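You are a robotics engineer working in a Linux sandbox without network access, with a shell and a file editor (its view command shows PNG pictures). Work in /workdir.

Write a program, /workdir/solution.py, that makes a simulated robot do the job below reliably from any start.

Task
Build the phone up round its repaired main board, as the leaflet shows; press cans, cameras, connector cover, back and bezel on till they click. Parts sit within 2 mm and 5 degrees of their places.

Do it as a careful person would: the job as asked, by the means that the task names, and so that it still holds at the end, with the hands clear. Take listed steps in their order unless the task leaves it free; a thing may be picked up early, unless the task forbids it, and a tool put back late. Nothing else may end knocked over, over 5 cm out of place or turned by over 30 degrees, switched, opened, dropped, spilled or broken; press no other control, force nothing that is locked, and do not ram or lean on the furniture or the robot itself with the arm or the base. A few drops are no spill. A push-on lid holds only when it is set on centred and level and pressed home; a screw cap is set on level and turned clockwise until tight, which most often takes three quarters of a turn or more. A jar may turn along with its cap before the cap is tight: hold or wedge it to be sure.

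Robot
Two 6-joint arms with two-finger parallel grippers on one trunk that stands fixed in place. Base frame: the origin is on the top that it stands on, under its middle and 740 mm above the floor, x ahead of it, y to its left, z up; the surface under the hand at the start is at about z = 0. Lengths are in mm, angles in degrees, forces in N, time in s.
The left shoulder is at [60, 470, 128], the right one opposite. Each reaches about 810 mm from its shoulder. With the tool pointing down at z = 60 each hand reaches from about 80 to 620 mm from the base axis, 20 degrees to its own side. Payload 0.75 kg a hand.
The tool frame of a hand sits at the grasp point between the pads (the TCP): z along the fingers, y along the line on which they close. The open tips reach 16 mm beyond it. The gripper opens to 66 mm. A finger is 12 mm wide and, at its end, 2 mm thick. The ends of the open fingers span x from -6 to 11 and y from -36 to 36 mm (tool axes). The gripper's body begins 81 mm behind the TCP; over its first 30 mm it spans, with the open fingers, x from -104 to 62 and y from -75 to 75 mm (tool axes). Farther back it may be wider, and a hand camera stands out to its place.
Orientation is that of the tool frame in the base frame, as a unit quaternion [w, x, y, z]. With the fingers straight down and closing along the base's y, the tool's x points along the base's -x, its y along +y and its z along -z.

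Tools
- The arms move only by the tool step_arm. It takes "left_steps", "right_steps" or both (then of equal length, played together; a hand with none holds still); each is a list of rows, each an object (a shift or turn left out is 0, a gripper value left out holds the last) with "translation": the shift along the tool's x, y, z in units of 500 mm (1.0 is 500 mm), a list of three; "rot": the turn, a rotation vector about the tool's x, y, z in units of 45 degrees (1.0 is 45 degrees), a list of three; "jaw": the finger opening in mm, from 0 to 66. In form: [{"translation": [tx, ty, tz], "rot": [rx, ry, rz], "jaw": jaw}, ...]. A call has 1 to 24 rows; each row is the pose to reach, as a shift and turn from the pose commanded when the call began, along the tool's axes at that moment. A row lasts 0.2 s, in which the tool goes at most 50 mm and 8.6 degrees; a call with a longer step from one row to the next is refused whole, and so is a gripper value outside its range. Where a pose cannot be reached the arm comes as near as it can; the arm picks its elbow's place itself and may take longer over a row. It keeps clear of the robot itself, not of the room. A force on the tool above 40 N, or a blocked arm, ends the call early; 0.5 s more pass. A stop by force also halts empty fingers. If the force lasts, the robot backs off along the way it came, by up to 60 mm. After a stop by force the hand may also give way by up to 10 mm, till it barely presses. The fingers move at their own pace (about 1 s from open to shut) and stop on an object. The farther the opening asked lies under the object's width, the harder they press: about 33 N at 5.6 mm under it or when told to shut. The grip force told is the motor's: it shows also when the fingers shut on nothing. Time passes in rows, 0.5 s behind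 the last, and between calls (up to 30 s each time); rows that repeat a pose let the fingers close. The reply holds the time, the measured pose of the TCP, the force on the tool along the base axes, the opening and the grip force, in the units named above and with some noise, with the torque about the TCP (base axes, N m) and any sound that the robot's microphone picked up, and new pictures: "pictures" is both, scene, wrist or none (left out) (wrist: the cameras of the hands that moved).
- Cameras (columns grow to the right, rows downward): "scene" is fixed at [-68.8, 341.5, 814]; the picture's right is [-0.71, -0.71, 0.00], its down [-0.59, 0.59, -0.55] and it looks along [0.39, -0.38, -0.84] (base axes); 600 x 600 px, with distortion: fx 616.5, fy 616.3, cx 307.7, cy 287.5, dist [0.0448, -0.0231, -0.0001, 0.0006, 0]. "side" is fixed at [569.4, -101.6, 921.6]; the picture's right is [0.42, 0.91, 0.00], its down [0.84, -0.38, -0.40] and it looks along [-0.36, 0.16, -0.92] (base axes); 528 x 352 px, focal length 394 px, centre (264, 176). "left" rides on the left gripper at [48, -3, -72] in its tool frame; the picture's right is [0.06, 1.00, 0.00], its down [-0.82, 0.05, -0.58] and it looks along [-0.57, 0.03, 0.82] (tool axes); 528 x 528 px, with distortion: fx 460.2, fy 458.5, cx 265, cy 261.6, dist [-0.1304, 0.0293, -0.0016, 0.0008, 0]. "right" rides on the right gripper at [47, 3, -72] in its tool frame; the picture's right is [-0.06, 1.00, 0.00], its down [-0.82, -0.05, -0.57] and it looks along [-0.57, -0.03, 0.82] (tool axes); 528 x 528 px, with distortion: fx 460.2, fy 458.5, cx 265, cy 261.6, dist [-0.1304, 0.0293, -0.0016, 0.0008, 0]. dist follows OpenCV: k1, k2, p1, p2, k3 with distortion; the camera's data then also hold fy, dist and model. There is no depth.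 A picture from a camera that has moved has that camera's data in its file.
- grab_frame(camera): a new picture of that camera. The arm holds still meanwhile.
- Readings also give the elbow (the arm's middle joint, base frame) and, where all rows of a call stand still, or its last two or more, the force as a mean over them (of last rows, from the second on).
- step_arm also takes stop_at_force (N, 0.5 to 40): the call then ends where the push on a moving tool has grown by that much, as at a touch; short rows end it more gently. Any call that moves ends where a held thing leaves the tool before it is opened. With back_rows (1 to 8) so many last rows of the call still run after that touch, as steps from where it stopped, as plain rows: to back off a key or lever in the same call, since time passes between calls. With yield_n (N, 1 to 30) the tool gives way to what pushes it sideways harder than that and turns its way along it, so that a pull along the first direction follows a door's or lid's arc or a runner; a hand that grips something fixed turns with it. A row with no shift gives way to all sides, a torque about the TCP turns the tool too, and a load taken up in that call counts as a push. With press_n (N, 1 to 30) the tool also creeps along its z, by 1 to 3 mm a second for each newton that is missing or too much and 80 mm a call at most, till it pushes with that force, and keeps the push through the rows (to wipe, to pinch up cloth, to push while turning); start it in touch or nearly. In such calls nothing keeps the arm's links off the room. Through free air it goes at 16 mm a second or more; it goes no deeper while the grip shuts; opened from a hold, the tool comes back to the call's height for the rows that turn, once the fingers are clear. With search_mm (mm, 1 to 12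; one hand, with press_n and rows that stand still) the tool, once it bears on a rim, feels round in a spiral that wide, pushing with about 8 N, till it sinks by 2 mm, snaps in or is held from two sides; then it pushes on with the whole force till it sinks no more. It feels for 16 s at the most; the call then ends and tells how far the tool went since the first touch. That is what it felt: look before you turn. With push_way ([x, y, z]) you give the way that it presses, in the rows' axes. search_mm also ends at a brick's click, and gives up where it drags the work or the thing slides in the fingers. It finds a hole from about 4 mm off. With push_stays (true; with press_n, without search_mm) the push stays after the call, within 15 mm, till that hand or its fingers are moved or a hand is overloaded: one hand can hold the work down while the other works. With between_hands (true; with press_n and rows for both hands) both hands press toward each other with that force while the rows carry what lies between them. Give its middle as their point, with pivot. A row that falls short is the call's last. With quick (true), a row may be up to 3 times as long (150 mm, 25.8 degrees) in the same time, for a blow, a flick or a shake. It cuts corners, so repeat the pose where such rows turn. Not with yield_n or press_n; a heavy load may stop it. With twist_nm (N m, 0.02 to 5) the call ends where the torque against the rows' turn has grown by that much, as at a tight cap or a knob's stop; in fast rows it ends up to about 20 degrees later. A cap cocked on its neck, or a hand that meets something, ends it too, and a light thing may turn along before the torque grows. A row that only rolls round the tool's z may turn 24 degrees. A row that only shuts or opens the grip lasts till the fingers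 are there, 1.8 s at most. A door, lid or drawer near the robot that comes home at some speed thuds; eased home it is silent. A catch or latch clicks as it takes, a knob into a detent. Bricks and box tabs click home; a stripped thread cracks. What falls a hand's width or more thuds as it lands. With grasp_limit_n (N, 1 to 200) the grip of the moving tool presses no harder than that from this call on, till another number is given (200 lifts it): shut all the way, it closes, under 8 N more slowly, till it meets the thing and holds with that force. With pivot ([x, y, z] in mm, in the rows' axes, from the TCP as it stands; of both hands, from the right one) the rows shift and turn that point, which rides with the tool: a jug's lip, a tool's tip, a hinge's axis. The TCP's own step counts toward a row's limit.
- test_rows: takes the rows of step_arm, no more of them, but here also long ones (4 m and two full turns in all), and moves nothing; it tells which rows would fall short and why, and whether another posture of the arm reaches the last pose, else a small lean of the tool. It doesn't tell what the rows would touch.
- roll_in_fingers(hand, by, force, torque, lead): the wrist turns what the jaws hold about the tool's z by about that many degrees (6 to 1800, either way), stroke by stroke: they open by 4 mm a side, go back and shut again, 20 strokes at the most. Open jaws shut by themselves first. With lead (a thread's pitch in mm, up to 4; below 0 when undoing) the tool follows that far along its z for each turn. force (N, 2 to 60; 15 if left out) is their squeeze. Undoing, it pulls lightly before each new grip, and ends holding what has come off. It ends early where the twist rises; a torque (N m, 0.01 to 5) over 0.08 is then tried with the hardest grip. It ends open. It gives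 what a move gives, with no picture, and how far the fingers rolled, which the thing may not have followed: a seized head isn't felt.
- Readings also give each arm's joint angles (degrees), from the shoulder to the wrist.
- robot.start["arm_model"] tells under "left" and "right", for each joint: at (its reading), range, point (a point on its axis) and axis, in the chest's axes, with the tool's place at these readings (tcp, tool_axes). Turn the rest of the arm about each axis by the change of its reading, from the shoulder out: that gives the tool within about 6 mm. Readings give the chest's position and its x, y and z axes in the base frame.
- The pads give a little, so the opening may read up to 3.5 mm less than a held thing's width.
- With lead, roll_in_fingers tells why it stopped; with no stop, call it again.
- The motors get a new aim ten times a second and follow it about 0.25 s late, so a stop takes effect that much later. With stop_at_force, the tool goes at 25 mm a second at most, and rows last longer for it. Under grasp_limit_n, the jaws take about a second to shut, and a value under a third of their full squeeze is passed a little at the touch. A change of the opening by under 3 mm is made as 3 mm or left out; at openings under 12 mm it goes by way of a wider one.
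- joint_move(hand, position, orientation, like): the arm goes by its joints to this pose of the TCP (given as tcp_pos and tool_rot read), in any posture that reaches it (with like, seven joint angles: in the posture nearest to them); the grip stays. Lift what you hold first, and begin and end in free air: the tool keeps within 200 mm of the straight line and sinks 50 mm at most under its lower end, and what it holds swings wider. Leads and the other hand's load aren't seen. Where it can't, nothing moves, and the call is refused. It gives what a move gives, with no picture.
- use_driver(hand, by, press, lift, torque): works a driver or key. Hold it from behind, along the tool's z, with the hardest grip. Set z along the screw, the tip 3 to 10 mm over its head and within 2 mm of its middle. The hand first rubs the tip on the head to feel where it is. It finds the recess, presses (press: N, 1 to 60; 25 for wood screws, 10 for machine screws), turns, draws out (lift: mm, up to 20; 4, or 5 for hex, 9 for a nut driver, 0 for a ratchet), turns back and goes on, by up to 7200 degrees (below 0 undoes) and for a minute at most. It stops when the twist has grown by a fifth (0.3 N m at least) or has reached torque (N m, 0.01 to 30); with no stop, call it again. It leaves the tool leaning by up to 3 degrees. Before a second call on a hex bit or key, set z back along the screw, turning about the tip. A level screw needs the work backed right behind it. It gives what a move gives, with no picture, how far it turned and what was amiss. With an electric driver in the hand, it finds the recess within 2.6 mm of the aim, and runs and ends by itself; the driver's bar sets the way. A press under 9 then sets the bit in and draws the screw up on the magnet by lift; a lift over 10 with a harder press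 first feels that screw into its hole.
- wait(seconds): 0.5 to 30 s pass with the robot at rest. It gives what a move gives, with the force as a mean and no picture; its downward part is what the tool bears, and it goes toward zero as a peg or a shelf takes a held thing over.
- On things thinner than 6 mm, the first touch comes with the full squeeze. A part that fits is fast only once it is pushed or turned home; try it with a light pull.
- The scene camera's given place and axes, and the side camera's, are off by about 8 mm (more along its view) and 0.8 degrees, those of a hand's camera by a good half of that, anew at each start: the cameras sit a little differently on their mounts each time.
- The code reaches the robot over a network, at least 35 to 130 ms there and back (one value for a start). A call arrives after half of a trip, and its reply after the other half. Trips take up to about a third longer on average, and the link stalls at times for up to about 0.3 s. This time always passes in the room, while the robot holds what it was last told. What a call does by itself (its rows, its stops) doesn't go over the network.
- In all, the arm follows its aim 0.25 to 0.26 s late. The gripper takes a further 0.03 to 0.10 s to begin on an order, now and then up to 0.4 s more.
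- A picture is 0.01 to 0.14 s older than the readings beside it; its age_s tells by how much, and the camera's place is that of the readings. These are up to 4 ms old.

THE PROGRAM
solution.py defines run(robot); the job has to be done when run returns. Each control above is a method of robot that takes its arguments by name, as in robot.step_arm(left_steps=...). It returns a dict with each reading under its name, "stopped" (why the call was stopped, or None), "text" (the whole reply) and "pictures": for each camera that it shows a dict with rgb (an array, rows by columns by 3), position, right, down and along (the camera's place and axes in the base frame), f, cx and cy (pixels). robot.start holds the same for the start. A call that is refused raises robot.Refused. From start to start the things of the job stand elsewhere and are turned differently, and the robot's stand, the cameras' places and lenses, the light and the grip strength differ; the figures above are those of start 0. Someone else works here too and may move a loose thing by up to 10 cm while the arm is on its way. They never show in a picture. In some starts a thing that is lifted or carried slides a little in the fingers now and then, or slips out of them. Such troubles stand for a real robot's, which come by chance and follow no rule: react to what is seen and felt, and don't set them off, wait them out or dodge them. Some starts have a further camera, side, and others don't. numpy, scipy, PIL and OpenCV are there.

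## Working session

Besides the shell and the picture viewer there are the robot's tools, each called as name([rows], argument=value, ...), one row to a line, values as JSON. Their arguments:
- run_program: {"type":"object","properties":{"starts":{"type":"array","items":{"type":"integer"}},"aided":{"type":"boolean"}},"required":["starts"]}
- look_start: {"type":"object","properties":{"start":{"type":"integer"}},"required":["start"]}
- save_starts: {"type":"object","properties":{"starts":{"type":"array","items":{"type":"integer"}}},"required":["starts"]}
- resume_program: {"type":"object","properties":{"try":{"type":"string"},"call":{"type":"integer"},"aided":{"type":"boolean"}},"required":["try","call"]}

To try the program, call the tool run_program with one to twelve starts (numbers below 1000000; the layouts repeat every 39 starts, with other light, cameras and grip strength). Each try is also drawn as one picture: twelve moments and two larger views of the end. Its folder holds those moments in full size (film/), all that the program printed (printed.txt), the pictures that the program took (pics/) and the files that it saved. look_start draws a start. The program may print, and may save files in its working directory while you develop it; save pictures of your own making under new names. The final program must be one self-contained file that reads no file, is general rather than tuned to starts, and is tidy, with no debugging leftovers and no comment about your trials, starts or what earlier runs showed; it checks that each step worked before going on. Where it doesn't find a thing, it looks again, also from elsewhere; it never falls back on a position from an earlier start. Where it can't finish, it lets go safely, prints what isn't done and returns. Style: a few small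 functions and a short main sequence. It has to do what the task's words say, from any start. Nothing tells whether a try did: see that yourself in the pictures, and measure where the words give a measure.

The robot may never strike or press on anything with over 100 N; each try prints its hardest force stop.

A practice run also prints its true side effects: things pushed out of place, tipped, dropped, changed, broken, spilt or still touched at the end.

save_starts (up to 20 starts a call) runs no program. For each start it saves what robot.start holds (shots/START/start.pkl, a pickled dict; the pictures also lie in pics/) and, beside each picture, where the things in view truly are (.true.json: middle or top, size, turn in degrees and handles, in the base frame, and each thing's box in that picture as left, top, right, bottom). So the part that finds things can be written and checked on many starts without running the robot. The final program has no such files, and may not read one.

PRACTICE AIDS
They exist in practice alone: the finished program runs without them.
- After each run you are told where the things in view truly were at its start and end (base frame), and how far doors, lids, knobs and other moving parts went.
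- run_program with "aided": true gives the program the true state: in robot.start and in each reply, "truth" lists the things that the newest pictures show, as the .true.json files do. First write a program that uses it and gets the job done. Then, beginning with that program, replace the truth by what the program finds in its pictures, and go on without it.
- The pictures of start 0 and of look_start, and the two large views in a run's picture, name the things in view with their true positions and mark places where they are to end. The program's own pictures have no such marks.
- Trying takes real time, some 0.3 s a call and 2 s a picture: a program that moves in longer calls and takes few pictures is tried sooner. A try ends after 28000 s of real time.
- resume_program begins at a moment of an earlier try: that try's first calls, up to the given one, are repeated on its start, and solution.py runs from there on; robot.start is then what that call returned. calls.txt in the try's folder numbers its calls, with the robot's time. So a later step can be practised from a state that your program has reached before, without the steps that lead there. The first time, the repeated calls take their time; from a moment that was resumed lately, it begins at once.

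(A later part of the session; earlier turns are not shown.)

run_program(starts=[98,103,102,75,88,83,86,71])

```text
start 98: the program ran to its end; ended at 667 s after 392 calls; force stops 0; side effects: none; picture: runs/058_start98/film.png
truly, at the start (base frame, mm): repaired main board middle [200.0, 190.0, 16.0], turned -75.0 degrees; phone earpiece middle [337.0, 140.0, 15.0], turned -75.0 degrees; coin motor middle [221.0, 113.0, 15.0], turned -75.0 degrees; loudspeaker box middle [368.0, 239.0, 16.0], turned -75.0 degrees; small charging board middle [386.0, 172.0, 15.0], turned -75.0 degrees; flat phone battery middle [235.0, -222.0, 15.0], turned -57.0 degrees; charging coil plate middle [302.0, -178.0, 13.0], turned -57.0 degrees; sim card carrier middle [367.0, -122.0, 15.0], turned -57.0 degrees; large shield can middle [261.0, 216.0, 14.0], turned -75.0 degrees; small shield can middle [272.0, 173.0, 14.0], turned -75.0 degrees; connector cover middle [284.0, 126.0, 14.0], turned -75.0 degrees; large camera middle [314.0, 230.0, 15.0], turned -75.0 degrees; small camera middle [325.0, 187.0, 15.0], turned -75.0 degrees; teal phone back middle [328.0, -274.0, 14.0], turned -57.0 degrees; camera bezel middle [410.0, -180.0, 14.0], turned -57.0 degrees; open phone frame middle [358.0, 0.0, 27.0], turned -90.0 degrees
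truly, at the end (base frame, mm): repaired main board middle [400.0, 0.0, 28.0], turned -90.0 degrees; phone earpiece middle [425.0, -1.0, 27.0], turned -90.0 degrees; coin motor middle [316.0, 17.0, 27.0], turned -86.0 degrees; loudspeaker box middle [298.0, 17.0, 28.0], turned -90.0 degrees; small charging board middle [297.0, -12.0, 27.0], turned -90.0 degrees; flat phone battery middle [352.0, 0.0, 27.0], turned -90.0 degrees; charging coil plate middle [302.0, -178.0, 13.0], turned -57.0 degrees; sim card carrier middle [367.0, -122.0, 15.0], turned -57.0 degrees; large shield can middle [261.0, 215.0, 14.0], turned -75.0 degrees; small shield can middle [272.0, 171.0, 14.0], turned -75.0 degrees; connector cover middle [285.0, 125.0, 14.0], turned -75.0 degrees; large camera middle [314.0, 229.0, 15.0], turned -75.0 degrees; small camera middle [325.0, 186.0, 15.0], turned -75.0 degrees; teal phone back middle [328.0, -274.0, 14.0], turned -57.0 degrees; camera bezel middle [410.0, -180.0, 14.0], turned -57.0 degrees; small heat pad middle [275.0, -503.0, 10.0], turned -90.0 degrees
force main board [-0.86 -0.86]== place t=79 main board left
 is [-1.4 -0.   2.8 -0.5  6.1  0.3]
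  dragged to [ 0.2  0.3 -0.3 -0.  -0.1  0.1]
force coin motor [0.88 0.88]== place t=224 coin motor left
 is [  0.8   1.    0.7  10.5 -11.2  -0.1]
  dragged to [-0.2 -0.3 -0.2 -0.4  0.3 -0.1]
force earpiece [-1.04  1.04]== place t=344 earpiece left
 is [ 0.4  0.1 -0.  -0.7  0.2 -0.1]
force charging board [1.22 0.  ]== place t=414 charging board left
 is [ 0.1 -0.5 -0.1 -0.2  0.6 -0.8]
force loudspeaker [-0.   -1.48]== place t=489 loudspeaker left
 is [ -0.1  -1.5   2.9 -19.3   0.    0.1]
  dragged to [ 0.4  0.5 -0.  -0.6  0.1 -0.3]
force battery [ 0.98 -0.98]== place t=627 battery right
 is [-0.2  0.2 -0.2  0.   0.3 -0.2]
The phone is built up.

start 103: the program ran to its end; ended at 878 s after 532 calls; force stops 0; side effects: none; picture: runs/058_start103/film.png
truly, at the start (base frame, mm): repaired main board middle [255.0, 249.0, 16.0], turned -110.0 degrees; phone earpiece middle [340.0, 130.0, 15.0], turned -110.0 degrees; coin motor middle [228.0, 173.0, 15.0], turned -110.0 degrees; loudspeaker box middle [422.0, 195.0, 16.0], turned -110.0 degrees; small charging board middle [398.0, 129.0, 15.0], turned -110.0 degrees; flat phone battery middle [260.0, -222.0, 15.0], turned -69.0 degrees; charging coil plate middle [334.0, -193.0, 13.0], turned -69.0 degrees; sim card carrier middle [409.0, -151.0, 15.0], turned -69.0 degrees; large shield can middle [320.0, 236.0, 14.0], turned -110.0 degrees; small shield can middle [305.0, 194.0, 14.0], turned -110.0 degrees; connector cover middle [289.0, 149.0, 14.0], turned -110.0 degrees; large camera middle [372.0, 218.0, 15.0], turned -110.0 degrees; small camera middle [357.0, 175.0, 15.0], turned -110.0 degrees; teal phone back middle [341.0, -293.0, 14.0], turned -69.0 degrees; camera bezel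 middle [440.0, -216.0, 14.0], turned -69.0 degrees; open phone frame middle [358.0, 0.0, 27.0], turned -90.0 degrees
truly, at the end (base frame, mm): repaired main board middle [399.0, -1.0, 28.0], turned -90.0 degrees; phone earpiece middle [423.0, 0.0, 29.0], turned -90.0 degrees; coin motor middle [316.0, 17.0, 27.0], turned -89.0 degrees; loudspeaker box middle [421.0, 195.0, 16.0], turned -110.0 degrees; small charging board middle [399.0, 127.0, 15.0], turned -123.0 degrees; flat phone battery middle [260.0, -222.0, 15.0], turned -69.0 degrees; charging coil plate middle [334.0, -193.0, 13.0], turned -69.0 degrees; sim card carrier middle [409.0, -151.0, 15.0], turned -69.0 degrees; large shield can middle [319.0, 237.0, 14.0], turned -110.0 degrees; small shield can middle [304.0, 194.0, 14.0], turned -110.0 degrees; connector cover middle [288.0, 149.0, 14.0], turned -110.0 degrees; large camera middle [371.0, 218.0, 15.0], turned -110.0 degrees; teal phone back middle [341.0, -293.0, 14.0], turned -69.0 degrees; camera bezel middle [440.0, -216.0, 14.0], turned -69.0 degrees; small heat pad middle [275.0, -503.0, 10.0], turned -90.0 degrees; black spacer middle [343.0, -477.0, 10.0], turned -90.0 degrees
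  25.9] tilt 14 t=462
confirm earpiece False [427.   5.  25.] -> [425.    3.9  24.7] tilt 0 t=474
confirm earpiece False [426.   5.  25.] -> [428.3   3.3  25. ] tilt 0 t=480
confirm earpiece False [400. -15.  27.] -> [399.2 -12.3  26.8] tilt 1 t=492
confirm earpiece False [400. -15.  27.] -> [398.9 -15.   27.1] tilt 0 t=497
confirm earpiece True [407. 153.  13.] -> [408.2 152.1  11.4] tilt 39 t=512
grip earpiece left [-0.   -1.36  2.74] yaw -90 lean 16 frame
earpiece: the earpiece is not where it should be
confirm earpiece False [409. 152.  11.] -> [408.6 151.8  11.2] tilt 39 t=565
confirm earpiece True [408. 152.  13.] -> [408.7 151.8  11.7] tilt 40 t=579
grip earpiece left [-0.   -1.36  2.27] yaw -90 lean 16 frame
earpiece: the earpiece is not where it should be
confirm earpiece True [409. 152.  12.] -> [409.  151.7  11.3] tilt 40 t=634
grip earpiece left [0.   1.36 1.63] yaw -90 lean 16 frame
regrip earpiece 9.8 [ 0.38  0.75 -0.36]
earpiece: the earpiece is not where it should be
confirm earpiece False [408. 151.  11.] -> [410.  150.8  10.7] tilt 44 t=699
confirm earpiece False [421. 187.  12.] -> [427.1 191.9  15.1] tilt 33 t=717
confirm earpiece False [421. 187.  12.] -> [427.2 191.5  14.8] tilt 36 t=722
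confirm earpiece False [317. 197.  15.] -> [312.2 198.   15.7] tilt 38 t=734
confirm earpiece False [420. 203.  18.] -> [419.6 203.3  17.7] tilt 3 t=739
confirm earpiece False [407. 153.  12.] -> [409.5 151.2  12.8] tilt 48 t=751
confirm earpiece False [399. -16.  27.] -> [399.5 -15.8  27.1] tilt 1 t=774
confirm earpiece False [433.   4.  28.] -> [431.6   4.   28.1] tilt 14 t=780
confirm earpiece False [427.   5.  25.] -> [426.9   4.4  25. ] tilt 0 t=791
confirm earpiece False [427.   5.  25.] -> [428.6   2.8  25.2] tilt 1 t=797
confirm earpiece False [400. -16.  27.] -> [399.4 -12.9  27. ] tilt 1 t=810
confirm earpiece False [400. -14.  27.] -> [400.3 -14.8  24.3] tilt 14 t=816
confirm earpiece False [ 410. -140.   15.] -> [ 414.  -144.1   14.5] tilt 0 t=834
confirm earpiece False [ 410. -140.   15.] -> [ 413.5 -144.2   14.5] tilt 0 t=839
confirm earpiece False [ 426. -221.   12.] -> [ 425.9 -220.8   11.8] tilt 40 t=850
confirm earpiece False [ 426. -220.   12.] -> [ 425.9 -220.3   12.1] tilt 41 t=856
confirm earpiece False [ 410. -140.   15.] -> [ 413.4 -144.    14.5] tilt 0 t=868
confirm earpiece False [ 410. -140.   15.] -> [ 413.6 -143.9   14.5] tilt 0 t=873
Not done, as the earpiece was not found: earpiece, charging board, loudspeaker, battery

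start 102: the program ran to its end; ended at 699 s after 433 calls; force stops 0; side effects: none; picture: runs/058_start102/film.png
truly, at the start (base frame, mm): repaired main board middle [184.0, 196.0, 16.0], turned -106.0 degrees; phone earpiece middle [277.0, 84.0, 15.0], turned -106.0 degrees; coin motor middle [162.0, 119.0, 15.0], turned -106.0 degrees; loudspeaker box middle [354.0, 154.0, 16.0], turned -106.0 degrees; small charging board middle [335.0, 87.0, 15.0], turned -106.0 degrees; flat phone battery middle [188.0, -193.0, 15.0], turned -98.0 degrees; charging coil plate middle [267.0, -205.0, 13.0], turned -98.0 degrees; sim card carrier middle [353.0, -206.0, 15.0], turned -98.0 degrees; large shield can middle [249.0, 188.0, 14.0], turned -106.0 degrees; small shield can middle [237.0, 145.0, 14.0], turned -106.0 degrees; connector cover middle [224.0, 99.0, 14.0], turned -106.0 degrees; large camera middle [302.0, 174.0, 15.0], turned -106.0 degrees; small camera middle [290.0, 130.0, 15.0], turned -106.0 degrees; teal phone back middle [224.0, -295.0, 14.0], turned -98.0 degrees; camera bezel middle [347.0, -278.0, 14.0], turned -98.0 degrees; open phone frame middle [308.0, -50.0, 27.0], turned -90.0 degrees
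truly, at the end (base frame, mm): repaired main board middle [350.0, -50.0, 28.0], turned -91.0 degrees; phone earpiece middle [375.0, -50.0, 27.0], turned -90.0 degrees; coin motor middle [266.0, -32.0, 27.0], turned -92.0 degrees; loudspeaker box middle [247.0, -32.0, 28.0], turned -89.0 degrees; small charging board middle [248.0, -62.0, 29.0], turned -91.0 degrees; flat phone battery middle [302.0, -50.0, 27.0], turned -90.0 degrees; charging coil plate middle [267.0, -205.0, 13.0], turned -98.0 degrees; sim card carrier middle [353.0, -206.0, 15.0], turned -98.0 degrees; large shield can middle [249.0, 188.0, 14.0], turned -106.0 degrees; small shield can middle [237.0, 145.0, 14.0], turned -106.0 degrees; connector cover middle [224.0, 99.0, 14.0], turned -106.0 degrees; large camera middle [302.0, 174.0, 15.0], turned -106.0 degrees; small camera middle [290.0, 130.0, 15.0], turned -106.0 degrees; teal phone back middle [224.0, -295.0, 14.0], turned -98.0 degrees; camera bezel middle [347.0, -278.0, 14.0], turned -98.0 degrees; wide parts board middle [260.0, -255.0, 7.0], turned -98.0 degrees
force main board [1.47 0.  ]== place t=81 main board left
 is [ 1.4  0.   2.5 -0.8 -6.2  0.1]
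  dragged to [ 0.1  0.5 -0.3  0.  -0.2 -0.4]
force coin motor [-0.86  0.86]== place t=219 coin motor left
 is [-0.4 -0.2 -0.3 -0.4 -0.1 -0. ]
force earpiece [-0.   -1.38]== place t=289 earpiece left
 is [ -0.2  -1.9   1.1 -28.3  -0.2   0.2]
BAD dragged earpiece right [ -0.27  -1.84   0.8  -27.98  -0.01   0.1 ]
  dragged to [ -0.3  -1.8   0.8 -28.   -0.    0.1]
  dragged to [ 0.   0.3 -0.1 -0.4  0.   0.7]
force charging board [0.   1.46]== place t=466 charging board left
 is [ 0.6  1.4 -0.3  0.  -0.1 -0.8]
force loudspeaker [ 0.92 -0.92]== place t=544 loudspeaker left
 is [-0.3  0.  -0.2 -0.2 -0.2  0.7]
force battery [-0.   -1.47]== place t=611 battery right
 is [ 0.2 -1.6  3.1 -6.2  0.4  0.3]
  dragged to [-0.2  0.5  0.2  0.5  0.1  0.1]
The phone is built up.

start 75: the program ran to its end; ended at 679 s after 411 calls; force stops 0; side effects: none; picture: runs/058_start75/film.png
truly, at the start (base frame, mm): repaired main board middle [268.0, 154.0, 16.0], turned -95.0 degrees; phone earpiece middle [380.0, 60.0, 15.0], turned -95.0 degrees; coin motor middle [261.0, 74.0, 15.0], turned -95.0 degrees; loudspeaker box middle [443.0, 143.0, 16.0], turned -95.0 degrees; small charging board middle [437.0, 73.0, 15.0], turned -95.0 degrees; flat phone battery middle [282.0, -199.0, 15.0], turned -110.0 degrees; charging coil plate middle [357.0, -226.0, 13.0], turned -110.0 degrees; sim card carrier middle [441.0, -244.0, 15.0], turned -110.0 degrees; large shield can middle [334.0, 158.0, 14.0], turned -95.0 degrees; small shield can middle [330.0, 113.0, 14.0], turned -95.0 degrees; connector cover middle [325.0, 65.0, 14.0], turned -95.0 degrees; large camera middle [389.0, 153.0, 15.0], turned -95.0 degrees; small camera middle [385.0, 108.0, 15.0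], turned -95.0 degrees; teal phone back middle [296.0, -306.0, 14.0], turned -110.0 degrees; camera bezel middle [421.0, -313.0, 14.0], turned -110.0 degrees; open phone frame middle [358.0, -50.0, 27.0], turned -90.0 degrees
truly, at the end (base frame, mm): repaired main board middle [399.0, -50.0, 28.0], turned -90.0 degrees; coin motor middle [316.0, -33.0, 27.0], turned -90.0 degrees; loudspeaker box middle [297.0, -32.0, 28.0], turned -89.0 degrees; small charging board middle [297.0, -62.0, 27.0], turned -91.0 degrees; flat phone battery middle [352.0, -49.0, 27.0], turned -90.0 degrees; charging coil plate middle [357.0, -226.0, 13.0], turned -110.0 degrees; sim card carrier middle [441.0, -244.0, 15.0], turned -110.0 degrees; large shield can middle [334.0, 157.0, 14.0], turned -95.0 degrees; small shield can middle [330.0, 113.0, 14.0], turned -95.0 degrees; connector cover middle [326.0, 65.0, 14.0], turned -95.0 degrees; large camera middle [389.0, 152.0, 15.0], turned -95.0 degrees; small camera middle [385.0, 108.0, 15.0], turned -95.0 degrees; teal phone back middle [296.0, -306.0, 14.0], turned -110.0 degrees; camera bezel middle [421.0, -313.0, 14.0], turned -110.0 degrees; wide parts board middle [340.0, -273.0, 7.0], turned -110.0 degrees; black spacer middle [343.0, -527.0, 10.0], turned -90.0 degrees
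force main board [1.59 0.  ]== place t=84 main board left
 is [ 1.9 -0.1  2.7 -0.4 -6.3  0.3]
  dragged to [ 0.2 -0.1 -0.3  0.1 -0.3 -0.2]
coin motor: stopped in row 3 (left hand): the held thing left the tool
confirm coin motor True [267.  74.  13.] -> [267.2  77.3  13. ] tilt 0 t=246
force coin motor [0.   1.24]== place t=281 coin motor left
 is [ 0.1 -0.5 -0.3 -0.6 -0.1  0. ]
force earpiece [-0.   -1.49]== place t=341 earpiece left
earpiece: the earpiece is not where it should be
confirm earpiece True [430. -50.  25.] -> [428.9 -51.   25.1] tilt 0 t=415
force charging board [ 1.08 -1.08]== place t=466 charging board left
 is [ 0.2  0.1 -0.1 -0.   0.4 -1.2]
force loudspeaker [0.86 0.86]== place t=555 loudspeaker left
 is [-0.3 -0.5 -0.2 -0.1  0.1  0.9]
force battery [-0.  -1.4]== place t=636 battery right
 is [-0.2  0.3  0.1  0.1  0.4 -0. ]
The phone is built up.

start 88: the program ran to its end; ended at 1120 s after 668 calls; force stops 0; side effects: none; picture: runs/058_start88/film.png
truly, at the start (base frame, mm): repaired main board middle [238.0, 176.0, 16.0], turned -78.0 degrees; phone earpiece middle [373.0, 120.0, 15.0], turned -78.0 degrees; coin motor middle [255.0, 98.0, 15.0], turned -78.0 degrees; loudspeaker box middle [408.0, 217.0, 16.0], turned -78.0 degrees; small charging board middle [423.0, 149.0, 15.0], turned -78.0 degrees; flat phone battery middle [246.0, -150.0, 15.0], turned -82.0 degrees; charging coil plate middle [325.0, -139.0, 13.0], turned -82.0 degrees; sim card carrier middle [408.0, -116.0, 15.0], turned -82.0 degrees; large shield can middle [300.0, 199.0, 14.0], turned -78.0 degrees; small shield can middle [309.0, 155.0, 14.0], turned -78.0 degrees; connector cover middle [319.0, 108.0, 14.0], turned -78.0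 degrees; large camera middle [353.0, 211.0, 15.0], turned -78.0 degrees; small camera middle [363.0, 167.0, 15.0], turned -78.0 degrees; teal phone back middle [308.0, -238.0, 14.0], turned -82.0 degrees; camera bezel middle [422.0, -187.0, 14.0], turned -82.0 degrees; open phone frame middle [358.0, 0.0, 27.0], turned -90.0 degrees
truly, at the end (base frame, mm): repaired main board middle [400.0, 0.0, 28.0], turned -90.0 degrees; phone earpiece middle [423.0, -1.0, 29.0], turned -92.0 degrees; coin motor middle [316.0, 17.0, 27.0], turned -63.0 degrees; loudspeaker box middle [408.0, 217.0, 16.0], turned -78.0 degrees; small charging board middle [423.0, 149.0, 15.0], turned -78.0 degrees; flat phone battery middle [246.0, -150.0, 15.0], turned -82.0 degrees; charging coil plate middle [325.0, -139.0, 13.0], turned -82.0 degrees; sim card carrier middle [408.0, -116.0, 15.0], turned -82.0 degrees; large shield can middle [300.0, 199.0, 14.0], turned -78.0 degrees; small shield can middle [309.0, 155.0, 14.0], turned -78.0 degrees; connector cover middle [319.0, 108.0, 14.0], turned -78.0 degrees; large camera middle [353.0, 211.0, 15.0], turned -78.0 degrees; small camera middle [363.0, 167.0, 15.0], turned -78.0 degrees; teal phone back middle [308.0, -238.0, 14.0], turned -82.0 degrees; camera bezel middle [422.0, -187.0, 14.0], turned -82.0 degrees; small heat pad middle [275.0, -503.0, 10.0], turned -90.0 degrees
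 202.2  14.5] tilt 38 t=570
confirm earpiece False [312. 202.  15.] -> [312.4 202.2  14.7] tilt 39 t=578
confirm earpiece True [420. 171.  14.] -> [421.3 170.4  11.6] tilt 47 t=589
earpiece: the earpiece is not where it should be
confirm earpiece False [421. 171.   9.] -> [419.7 165.3  11.3] tilt 46 t=627
confirm earpiece True [421. 171.  13.] -> [421.6 170.5  10.9] tilt 46 t=638
earpiece: the earpiece is not where it should be
confirm earpiece True [422. 171.  11.] -> [421.4 170.4  10.5] tilt 48 t=672
grip earpiece left [0.   1.36 2.18] yaw -90 lean 16 frame
earpiece: the earpiece is not where it should be
confirm earpiece True [421. 170.  10.] -> [421.5 170.6  11. ] tilt 48 t=712
grip earpiece left [0.   0.   2.37] yaw -90 lean 16 frame
earpiece: the earpiece is not where it should be
confirm earpiece True [422. 169.  17.] -> [420.1 170.9  14.5] tilt 47 t=753
grip earpiece left [-0.   -1.36  2.32] yaw -90 lean 16 frame
earpiece: the earpiece is not where it should be
confirm earpiece True [420. 171.  15.] -> [421.  170.6  12.2] tilt 48 t=788
earpiece: the earpiece is not where it should be
confirm earpiece True [420. 168.  16.] -> [420.2 170.4  12.4] tilt 48 t=825
grip earpiece left [0.   0.   1.99] yaw -90 lean 16 frame
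earpiece: the earpiece is not where it should be
confirm earpiece True [420. 170.  13.] -> [421.  170.3  10.8] tilt 49 t=865
grip earpiece left [0.   1.36 2.09] yaw -90 lean 16 frame
earpiece: the earpiece is not where it should be
confirm earpiece True [422. 168.  17.] -> [420.9 170.6  12.4] tilt 48 t=907
earpiece: the earpiece is not where it should be
confirm earpiece True [421. 171.  12.] -> [421.  170.5  11.9] tilt 48 t=942
grip earpiece left [-0.   -1.36  2.61] yaw -90 lean 16 frame
earpiece: the earpiece is not where it should be
confirm earpiece True [419. 170.  13.] -> [420.  170.2  11.6] tilt 49 t=982
grip earpiece left [0.   0.   2.24] yaw -90 lean 16 frame
earpiece: the earpiece is not where it should be
confirm earpiece True [422. 169.  16.] -> [420.3 170.3  12.2] tilt 49 t=1021
grip earpiece left [-2.54  0.    0.21] yaw -0 lean 0 left mat
earpiece: the earpiece is not where it should be
confirm earpiece True [419. 168.  16.] -> [420.5 170.6  13.6] tilt 48 t=1058
earpiece: the earpiece is not where it should be
confirm earpiece True [419. 169.  17.] -> [420.2 170.9  14.7] tilt 48 t=1097
earpiece: the earpiece is not where it should be
Not done, as the earpiece would not go in: earpiece, charging board, loudspeaker, battery

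start 83: the program ran to its end; ended at 734 s after 456 calls; force stops 0; side effects: none; picture: runs/058_start83/film.png
truly, at the start (base frame, mm): repaired main board middle [215.0, 150.0, 16.0], turned -91.0 degrees; phone earpiece middle [334.0, 66.0, 15.0], turned -91.0 degrees; coin motor middle [214.0, 70.0, 15.0], turned -91.0 degrees; loudspeaker box middle [390.0, 153.0, 16.0], turned -91.0 degrees; small charging board middle [390.0, 83.0, 15.0], turned -91.0 degrees; flat phone battery middle [167.0, -189.0, 15.0], turned -81.0 degrees; charging coil plate middle [246.0, -177.0, 13.0], turned -81.0 degrees; sim card carrier middle [328.0, -151.0, 15.0], turned -81.0 degrees; large shield can middle [280.0, 159.0, 14.0], turned -91.0 degrees; small shield can middle [280.0, 114.0, 14.0], turned -91.0 degrees; connector cover middle [279.0, 66.0, 14.0], turned -91.0 degrees; large camera middle [335.0, 159.0, 15.0], turned -91.0 degrees; small camera middle [335.0, 114.0, 15.0], turned -91.0 degrees; teal phone back middle [232.0, -275.0, 14.0], turned -81.0 degrees; camera bezel middle [345.0, -222.0, 14.0], turned -81.0 degrees; open phone frame middle [308.0, -50.0, 27.0], turned -90.0 degrees
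truly, at the end (base frame, mm): repaired main board middle [349.0, -50.0, 28.0], turned -90.0 degrees; coin motor middle [266.0, -33.0, 27.0], turned -88.0 degrees; loudspeaker box middle [247.0, -32.0, 28.0], turned -90.0 degrees; small charging board middle [246.0, -62.0, 27.0], turned -90.0 degrees; flat phone battery middle [302.0, -50.0, 27.0], turned -90.0 degrees; charging coil plate middle [246.0, -177.0, 13.0], turned -81.0 degrees; sim card carrier middle [328.0, -151.0, 15.0], turned -81.0 degrees; large shield can middle [280.0, 158.0, 14.0], turned -90.0 degrees; small shield can middle [280.0, 113.0, 14.0], turned -90.0 degrees; connector cover middle [280.0, 65.0, 14.0], turned -90.0 degrees; large camera middle [335.0, 158.0, 15.0], turned -90.0 degrees; small camera middle [335.0, 113.0, 15.0], turned -90.0 degrees; teal phone back middle [232.0, -275.0, 14.0], turned -81.0 degrees; camera bezel middle [345.0, -222.0, 14.0], turned -81.0 degrees; black spacer middle [293.0, -527.0, 10.0], turned -90.0 degrees; wide parts board middle [254.0, -226.0, 7.0], turned -81.0 degrees
force main board [-1.48  0.  ]== place t=96 main board left
 is [-1.8  0.1  2.9 -0.2  5.8  0.1]
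  dragged to [-0.3 -0.4 -0.2 -0.1 -0.1 -0.4]
force coin motor [-1.58  0.  ]== place t=222 coin motor left
 is [ 0.4 -0.3 -0.1 -0.1  0.   0. ]
force earpiece [-0.97  0.97]== place t=284 earpiece left
 is [-1.7  0.3  1.3 -1.4 14.2 -0.2]
  dragged to [ 0.2 -0.4 -0.  -0.2  0.4 -1. ]
force charging board [0.   1.27]== place t=425 charging board left
 is [ 0.6  2.2  0.5  9.1 -0.6 -0.2]
  dragged to [-0.  -0.8 -0.4 -0.2 -0.8 -0.2]
regrip loudspeaker 17.9 [ 0.1  -0.04 -0.9 ]
force loudspeaker [0.   1.36]== place t=567 loudspeaker left
 is [-0.2  0.1 -0.3 -0.3  0.   0.1]
force battery [-0.92  0.92]== place t=635 battery right
 is [-1.8 -0.4  2.8 -0.4  7.2 -0.2]
  dragged to [-0.2  0.1  0.2  0.4  0.3  0.1]
The phone is built up.

start 86: the program ran to its end; ended at 584 s after 354 calls; force stops 0; side effects: none; picture: runs/058_start86/film.png
truly, at the start (base frame, mm): repaired main board middle [187.0, 149.0, 16.0], turned -68.0 degrees; phone earpiece middle [330.0, 116.0, 15.0], turned -68.0 degrees; coin motor middle [217.0, 75.0, 15.0], turned -68.0 degrees; loudspeaker box middle [348.0, 218.0, 16.0], turned -68.0 degrees; small charging board middle [374.0, 153.0, 15.0], turned -68.0 degrees; flat phone battery middle [194.0, -181.0, 15.0], turned -118.0 degrees; charging coil plate middle [264.0, -219.0, 13.0], turned -118.0 degrees; sim card carrier middle [345.0, -248.0, 15.0], turned -118.0 degrees; large shield can middle [244.0, 182.0, 14.0], turned -68.0 degrees; small shield can middle [261.0, 141.0, 14.0], turned -68.0 degrees; connector cover middle [278.0, 96.0, 14.0], turned -68.0 degrees; large camera middle [295.0, 203.0, 15.0], turned -68.0 degrees; small camera middle [312.0, 161.0, 15.0], turned -68.0 degrees; teal phone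 back middle [193.0, -288.0, 14.0], turned -118.0 degrees; camera bezel middle [316.0, -314.0, 14.0], turned -118.0 degrees; open phone frame middle [308.0, -50.0, 27.0], turned -90.0 degrees
truly, at the end (base frame, mm): repaired main board middle [350.0, -49.0, 28.0], turned -90.0 degrees; phone earpiece middle [375.0, -50.0, 27.0], turned -90.0 degrees; coin motor middle [266.0, -33.0, 27.0], turned -84.0 degrees; loudspeaker box middle [247.0, -33.0, 28.0], turned -90.0 degrees; small charging board middle [247.0, -63.0, 27.0], turned -90.0 degrees; flat phone battery middle [302.0, -50.0, 27.0], turned -90.0 degrees; charging coil plate middle [264.0, -219.0, 13.0], turned -118.0 degrees; sim card carrier middle [345.0, -248.0, 15.0], turned -118.0 degrees; large shield can middle [244.0, 182.0, 14.0], turned -68.0 degrees; small shield can middle [261.0, 141.0, 14.0], turned -68.0 degrees; connector cover middle [278.0, 96.0, 14.0], turned -68.0 degrees; large camera middle [295.0, 203.0, 15.0], turned -68.0 degrees; small camera middle [312.0, 161.0, 15.0], turned -68.0 degrees; teal phone back middle [193.0, -288.0, 14.0], turned -118.0 degrees; camera bezel middle [316.0, -314.0, 14.0], turned -118.0 degrees; wide parts board middle [241.0, -263.0, 7.0], turned -118.0 degrees
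force main board [ 0.85 -0.85]== place t=84 main board left
 is [-0.4  0.1 -0.1  0.1 -0.2 -0.6]
force coin motor [0.99 0.99]== place t=160 coin motor left
 is [ 0.3 -0.5 -0.1 -0.2 -0.   0. ]
force earpiece [-0.97 -0.97]== place t=223 earpiece left
 is [ -0.4  -0.7   0.3 -26.2   0.6  -0.9]
  dragged to [-0.   0.3  0.  -0.   0.  -0.3]
force charging board [ 0.88 -0.88]== place t=353 charging board left
 is [ 0.4 -0.6 -0.2 -0.3  0.6  0.1]
force loudspeaker [-1.  1.]== place t=422 loudspeaker left
 is [-1.   0.   2.4  0.1 15.7 -0.8]
  dragged to [ 0.4 -0.  -0.6  1.   0.3  0.2]
force battery [-0.96 -0.96]== place t=538 battery right
 is [-0.4  0.3 -0.3  0.1  0.2 -0. ]
The phone is built up.

start 71: the program ran to its end; ended at 513 s after 301 calls; force stops 0; side effects: none; picture: runs/058_start71/film.png
truly, at the start (base frame, mm): repaired main board middle [152.0, 257.0, 16.0], turned -116.0 degrees; phone earpiece middle [223.0, 130.0, 15.0], turned -116.0 degrees; coin motor middle [117.0, 185.0, 15.0], turned -116.0 degrees; loudspeaker box middle [311.0, 185.0, 16.0], turned -116.0 degrees; small charging board middle [280.0, 122.0, 15.0], turned -116.0 degrees; flat phone battery middle [144.0, -135.0, 15.0], turned -82.0 degrees; charging coil plate middle [223.0, -124.0, 13.0], turned -82.0 degrees; sim card carrier middle [306.0, -100.0, 15.0], turned -82.0 degrees; large shield can middle [214.0, 237.0, 14.0], turned -116.0 degrees; small shield can middle [195.0, 197.0, 14.0], turned -116.0 degrees; connector cover middle [174.0, 154.0, 14.0], turned -116.0 degrees; large camera middle [264.0, 213.0, 15.0], turned -116.0 degrees; small camera middle [244.0, 173.0, 15.0], turned -116.0 degrees; teal phone back middle [206.0, -222.0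, 14.0], turned -82.0 degrees; camera bezel middle [320.0, -171.0, 14.0], turned -82.0 degrees; thumb nut middle [341.0, -477.0, 12.0], turned -90.0 degrees
truly, at the end (base frame, mm): repaired main board middle [350.0, 0.0, 28.0], turned -90.0 degrees; phone earpiece middle [375.0, 0.0, 27.0], turned -90.0 degrees; coin motor middle [267.0, 17.0, 27.0], turned -91.0 degrees; loudspeaker box middle [248.0, 17.0, 28.0], turned -90.0 degrees; small charging board middle [247.0, -12.0, 27.0], turned -90.0 degrees; flat phone battery middle [302.0, 0.0, 27.0], turned -90.0 degrees; charging coil plate middle [223.0, -124.0, 13.0], turned -82.0 degrees; sim card carrier middle [306.0, -100.0, 15.0], turned -82.0 degrees; large shield can middle [214.0, 237.0, 14.0], turned -116.0 degrees; small shield can middle [195.0, 197.0, 14.0], turned -116.0 degrees; connector cover middle [174.0, 154.0, 14.0], turned -116.0 degrees; large camera middle [264.0, 213.0, 15.0], turned -116.0 degrees; small camera middle [244.0, 173.0, 15.0], turned -116.0 degrees; teal phone back middle [206.0, -222.0, 14.0], turned -82.0 degrees; camera bezel middle [320.0, -171.0, 14.0], turned -82.0 degrees; black spacer middle [293.0, -477.0, 10.0], turned -90.0 degrees
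force main board [-0.95 -0.95]== place t=108 main board left
 is [-0.  -0.  -0.3 -0.1 -0.3  0.2]
force coin motor [-0.   -1.23]== place t=177 coin motor left
 is [-0.1  0.1 -0.  -0.2  0.  -0. ]
force earpiece [0.   1.56]== place t=233 earpiece left
 is [-0.1 -0.7 -0.2 -0.2 -0.1 -0.1]
force charging board [-0.   -1.29]== place t=292 charging board left
 is [ 0.2 -0.4 -0.7 -1.5 -1.5 -0.4]
force loudspeaker [-0.   -1.46]== place t=352 loudspeaker left
 is [  0.1  -1.8   3.  -20.4  -0.6   0.2]
  dragged to [ 0.4  0.5 -0.1 -0.8  0.3 -0.2]
force battery [-0.91 -0.91]== place t=474 battery right
 is [-0.1  0.2 -0.2 -0.1  0.4  0.4]
The phone is built up.
```

```bash
cd /workdir && ls && wc -l src/*.py && cp -r src src_v9 && cat mk.sh
```

```text
__pycache__
dev
mk.sh
pics
runs
shots
solution.py
src
src_v1
src_v2
src_v3
src_v4
src_v5
src_v6
src_v6pre
src_v7
src_v7pre
src_v8
start0
   21 src/00_head.py
  116 src/10_geom.py
  264 src/30_vision.py
   76 src/35_models.py
   48 src/40_kin.py
  232 src/50_arm.py
  185 src/60_bench.py
  101 src/65_find.py
  376 src/70_parts.py
  127 src/80_main.py
 1546 total
#!/bin/bash
cd /workdir; cat src/[0-8]*.py dev/log.py dev/$1.py > solution.py; python3 -m py_compile solution.py && echo built
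```

```bash
cd /workdir && cat src/00_head.py src/65_find.py
```

```text
"""Builds the phone up part by part, with the hand cameras guiding every pick and every placing."""
import re
from contextlib import contextmanager, suppress
from dataclasses import dataclass
from itertools import product

import cv2
import numpy as np
from numpy.linalg import inv, norm, solve
from scipy import fft
from scipy.linalg import block_diag
from scipy.optimize import linprog
from scipy.spatial.transform import Rotation


class Trouble(Exception):
    """A step did not work."""


class Hopeless(Exception):
    """Trying again will not help."""


# ---------------------------------------------------------------- looking for a part that has got away

SURE = .58  # the share of its edges that must meet the picture


def grain(plan):
    """How strong the edge at each cell is and which way it runs, whichever of its sides is the lighter."""
    dx, dy = (cv2.Sobel(np.sqrt(plan), -1, *axis) / 8 for axis in ((1, 0), (0, 1)))
    return np.dstack([(dx * dx - dy * dy).sum(2), (2 * dx * dy).sum(2)]) / (dx * dx + dy * dy + .07).sum(2)[..., None]


def lookalikes(view, camera, body, middle, last):
    """Flat poses round a point at which the picture has a body's edges and colours, each with its likeness.

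    Of turns that look alike, the one nearest to its last pose wins."""
    cell = np.clip(body.half.min() / 12, .55, 2)
    size = fft.next_fast_len(int((220 + 2 * norm(body.half)) / cell), True)
    grid = lattice(np.full(2, size), cell) + np.float32(middle)
    stamp = lattice(np.full(2, 2 * int(norm(body.half) / cell) + 1), cell)
    uv = view.pixels(carry(inv(camera), grid))
    plan = view.sample(uv, cell)

    def spectrum(*layers):
        return fft.rfft2(np.float32(np.dstack(layers)).transpose(2, 0, 1), (size, size))
    picture = spectrum(grain(plan) * view.shows(uv)[..., None], tints(plan), np.square(tints(plan)).sum(2))
    likeness = []
    for yaw in range(0, 360, 6):
        shape = body.at(carry(flat(yaw=-yaw), stamp)[..., :2])
        painted = cv2.GaussianBlur(np.float32(np.where(shape[..., None], body.colours[shape], TABLE)), (0, 0), .8)
        lines, colours, area = grain(painted), tints(painted), (shape[..., None] > 0) / (shape > 0).sum()
        both = picture * spectrum(lines / norm(lines, axis=2).sum(), -2 * colours * area, area).conj()
        unlike = fft.irfft2(both[2:].sum(0), (size, size)) + (np.square(colours) * area).sum()
        likeness.append(fft.irfft2(both[:2].sum(0), (size, size)) - .5 * np.sqrt(unlike.clip(0))
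                        + .05 * np.cos(np.radians(yaw - yaw_of(last))))
    likeness = np.float32(likeness)[:, :-len(stamp), :-len(stamp)]
    best, grid = likeness.max(0), grid[len(stamp) // 2:, len(stamp) // 2:]
    return [(best[i, j], flat(*grid[i, j], 6 * likeness[:, i, j].argmax()))
            for i, j in np.argwhere(best == cv2.dilate(best, np.ones((13, 13))))]


def resting(bench, name, T):
    """The pose in which a part, at this place and turn, lies on what is under it."""
    body = BODIES[name]
    foot = lattice(((2 * body.half - 3) / 1.3 + 1).astype(int), 1.3).reshape(-1, 3)
    foot = foot[body.at(foot[:, :2]) > 0]
    a, b, z = linprog((0, 0, 1), -(foot + (0, 0, 1)), -bench.sunk(carry(level(T), foot), name),
                      bounds=[(-.8, .8), (-.8, .8), (0, None)]).x
    return level(T) @ pose((0, 0, z), Rotation.align_vectors([(-a, -b, 1)], [(0, 0, 1)])[0].as_matrix())


def lying(T):
    """The spread of a fallen part's pose; a slanting one is less sure."""
    slant = min(tilt_of(T), 10)
    return 1.5 + slant / 5, 1.5 + slant / 5, .5 + slant / 5, 2 + slant / 2, 2 + slant / 2, 5


def sightings(bench, name, middle, last):
    """Poses, best first, at which the newest picture may show a part lying round a point."""
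    body, camera, scored = BODIES[name], bench.world.at(bench.arm.camera), []
    finds = [find for height in (8, 28) for find in lookalikes(bench.view, camera, body, (*middle[:2], height), last)]
    for likeness, T in ranked(finds)[:8]:
        ray = (T - camera)[:3, 3]
        for _ in range(3):
            T = flat(*ray * (resting(bench, name, T)[2, 3] + body.tops[1] - T[2, 3]) / ray[2]) @ T
        T = resting(bench, name, T)
        fit = bench.refit(name, T, lying(T))
        if fit.share > SURE:
            scored.append((fit.share + likeness, camera @ fit.pose))
    return [T for _, T in ranked(scored)]


def confirm(bench, part, T):
    """Whether closer looks from two sides bear out that a part lies at this pose; if so, it is noted there."""
    world, name, votes = bench.world, part.name, 0
    ground = min(("frame", "left mat", "right mat"), key=lambda other: norm((world.at(other) - T)[:2, 3]))
    world.put(name, ground, inv(world.at(ground)) @ T, lying(T))
    for _ in bench.vantages(T[:3, 3], 135 + part.body.half.max()):
        votes += 1 if bench.look(*bench.under(name)).get(name, 0) > part.sure else -1
        if abs(votes) == 2:
            break
    rest = resting(bench, name, world.at(name))
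    if tilt_of(rest) < 1 and norm(gap(world.at(name), rest)[2:5] / (1.5, 4, 4)) < 1:
        world.put(name, ground, inv(world.at(ground)) @ rest, LAID)
    return votes > 0


def find(bench, part):
    """Look for a part where it was last known, then round there, then all over the bench."""
    world, last = bench.world, bench.world.at(part.name)
    bench.use(bench.nearest(last[:3, 3]))
    if world.parent[part.name] and confirm(bench, part, last):
        return
    for T in last, *(world.at(base) for base in sorted(BASES, key=lambda base: norm(world.at(base) - last))):
        bench.use(bench.nearest(T[:3, 3]))
        for _ in bench.vantages((*T[:2, 3], 8), 210):
            bench.look(*BASES)
            if any(confirm(bench, part, seen) for seen in sightings(bench, part.name, T[:3, 3], last)[:2]):
                return
    raise Hopeless(f"the {part.name} was not found")
```

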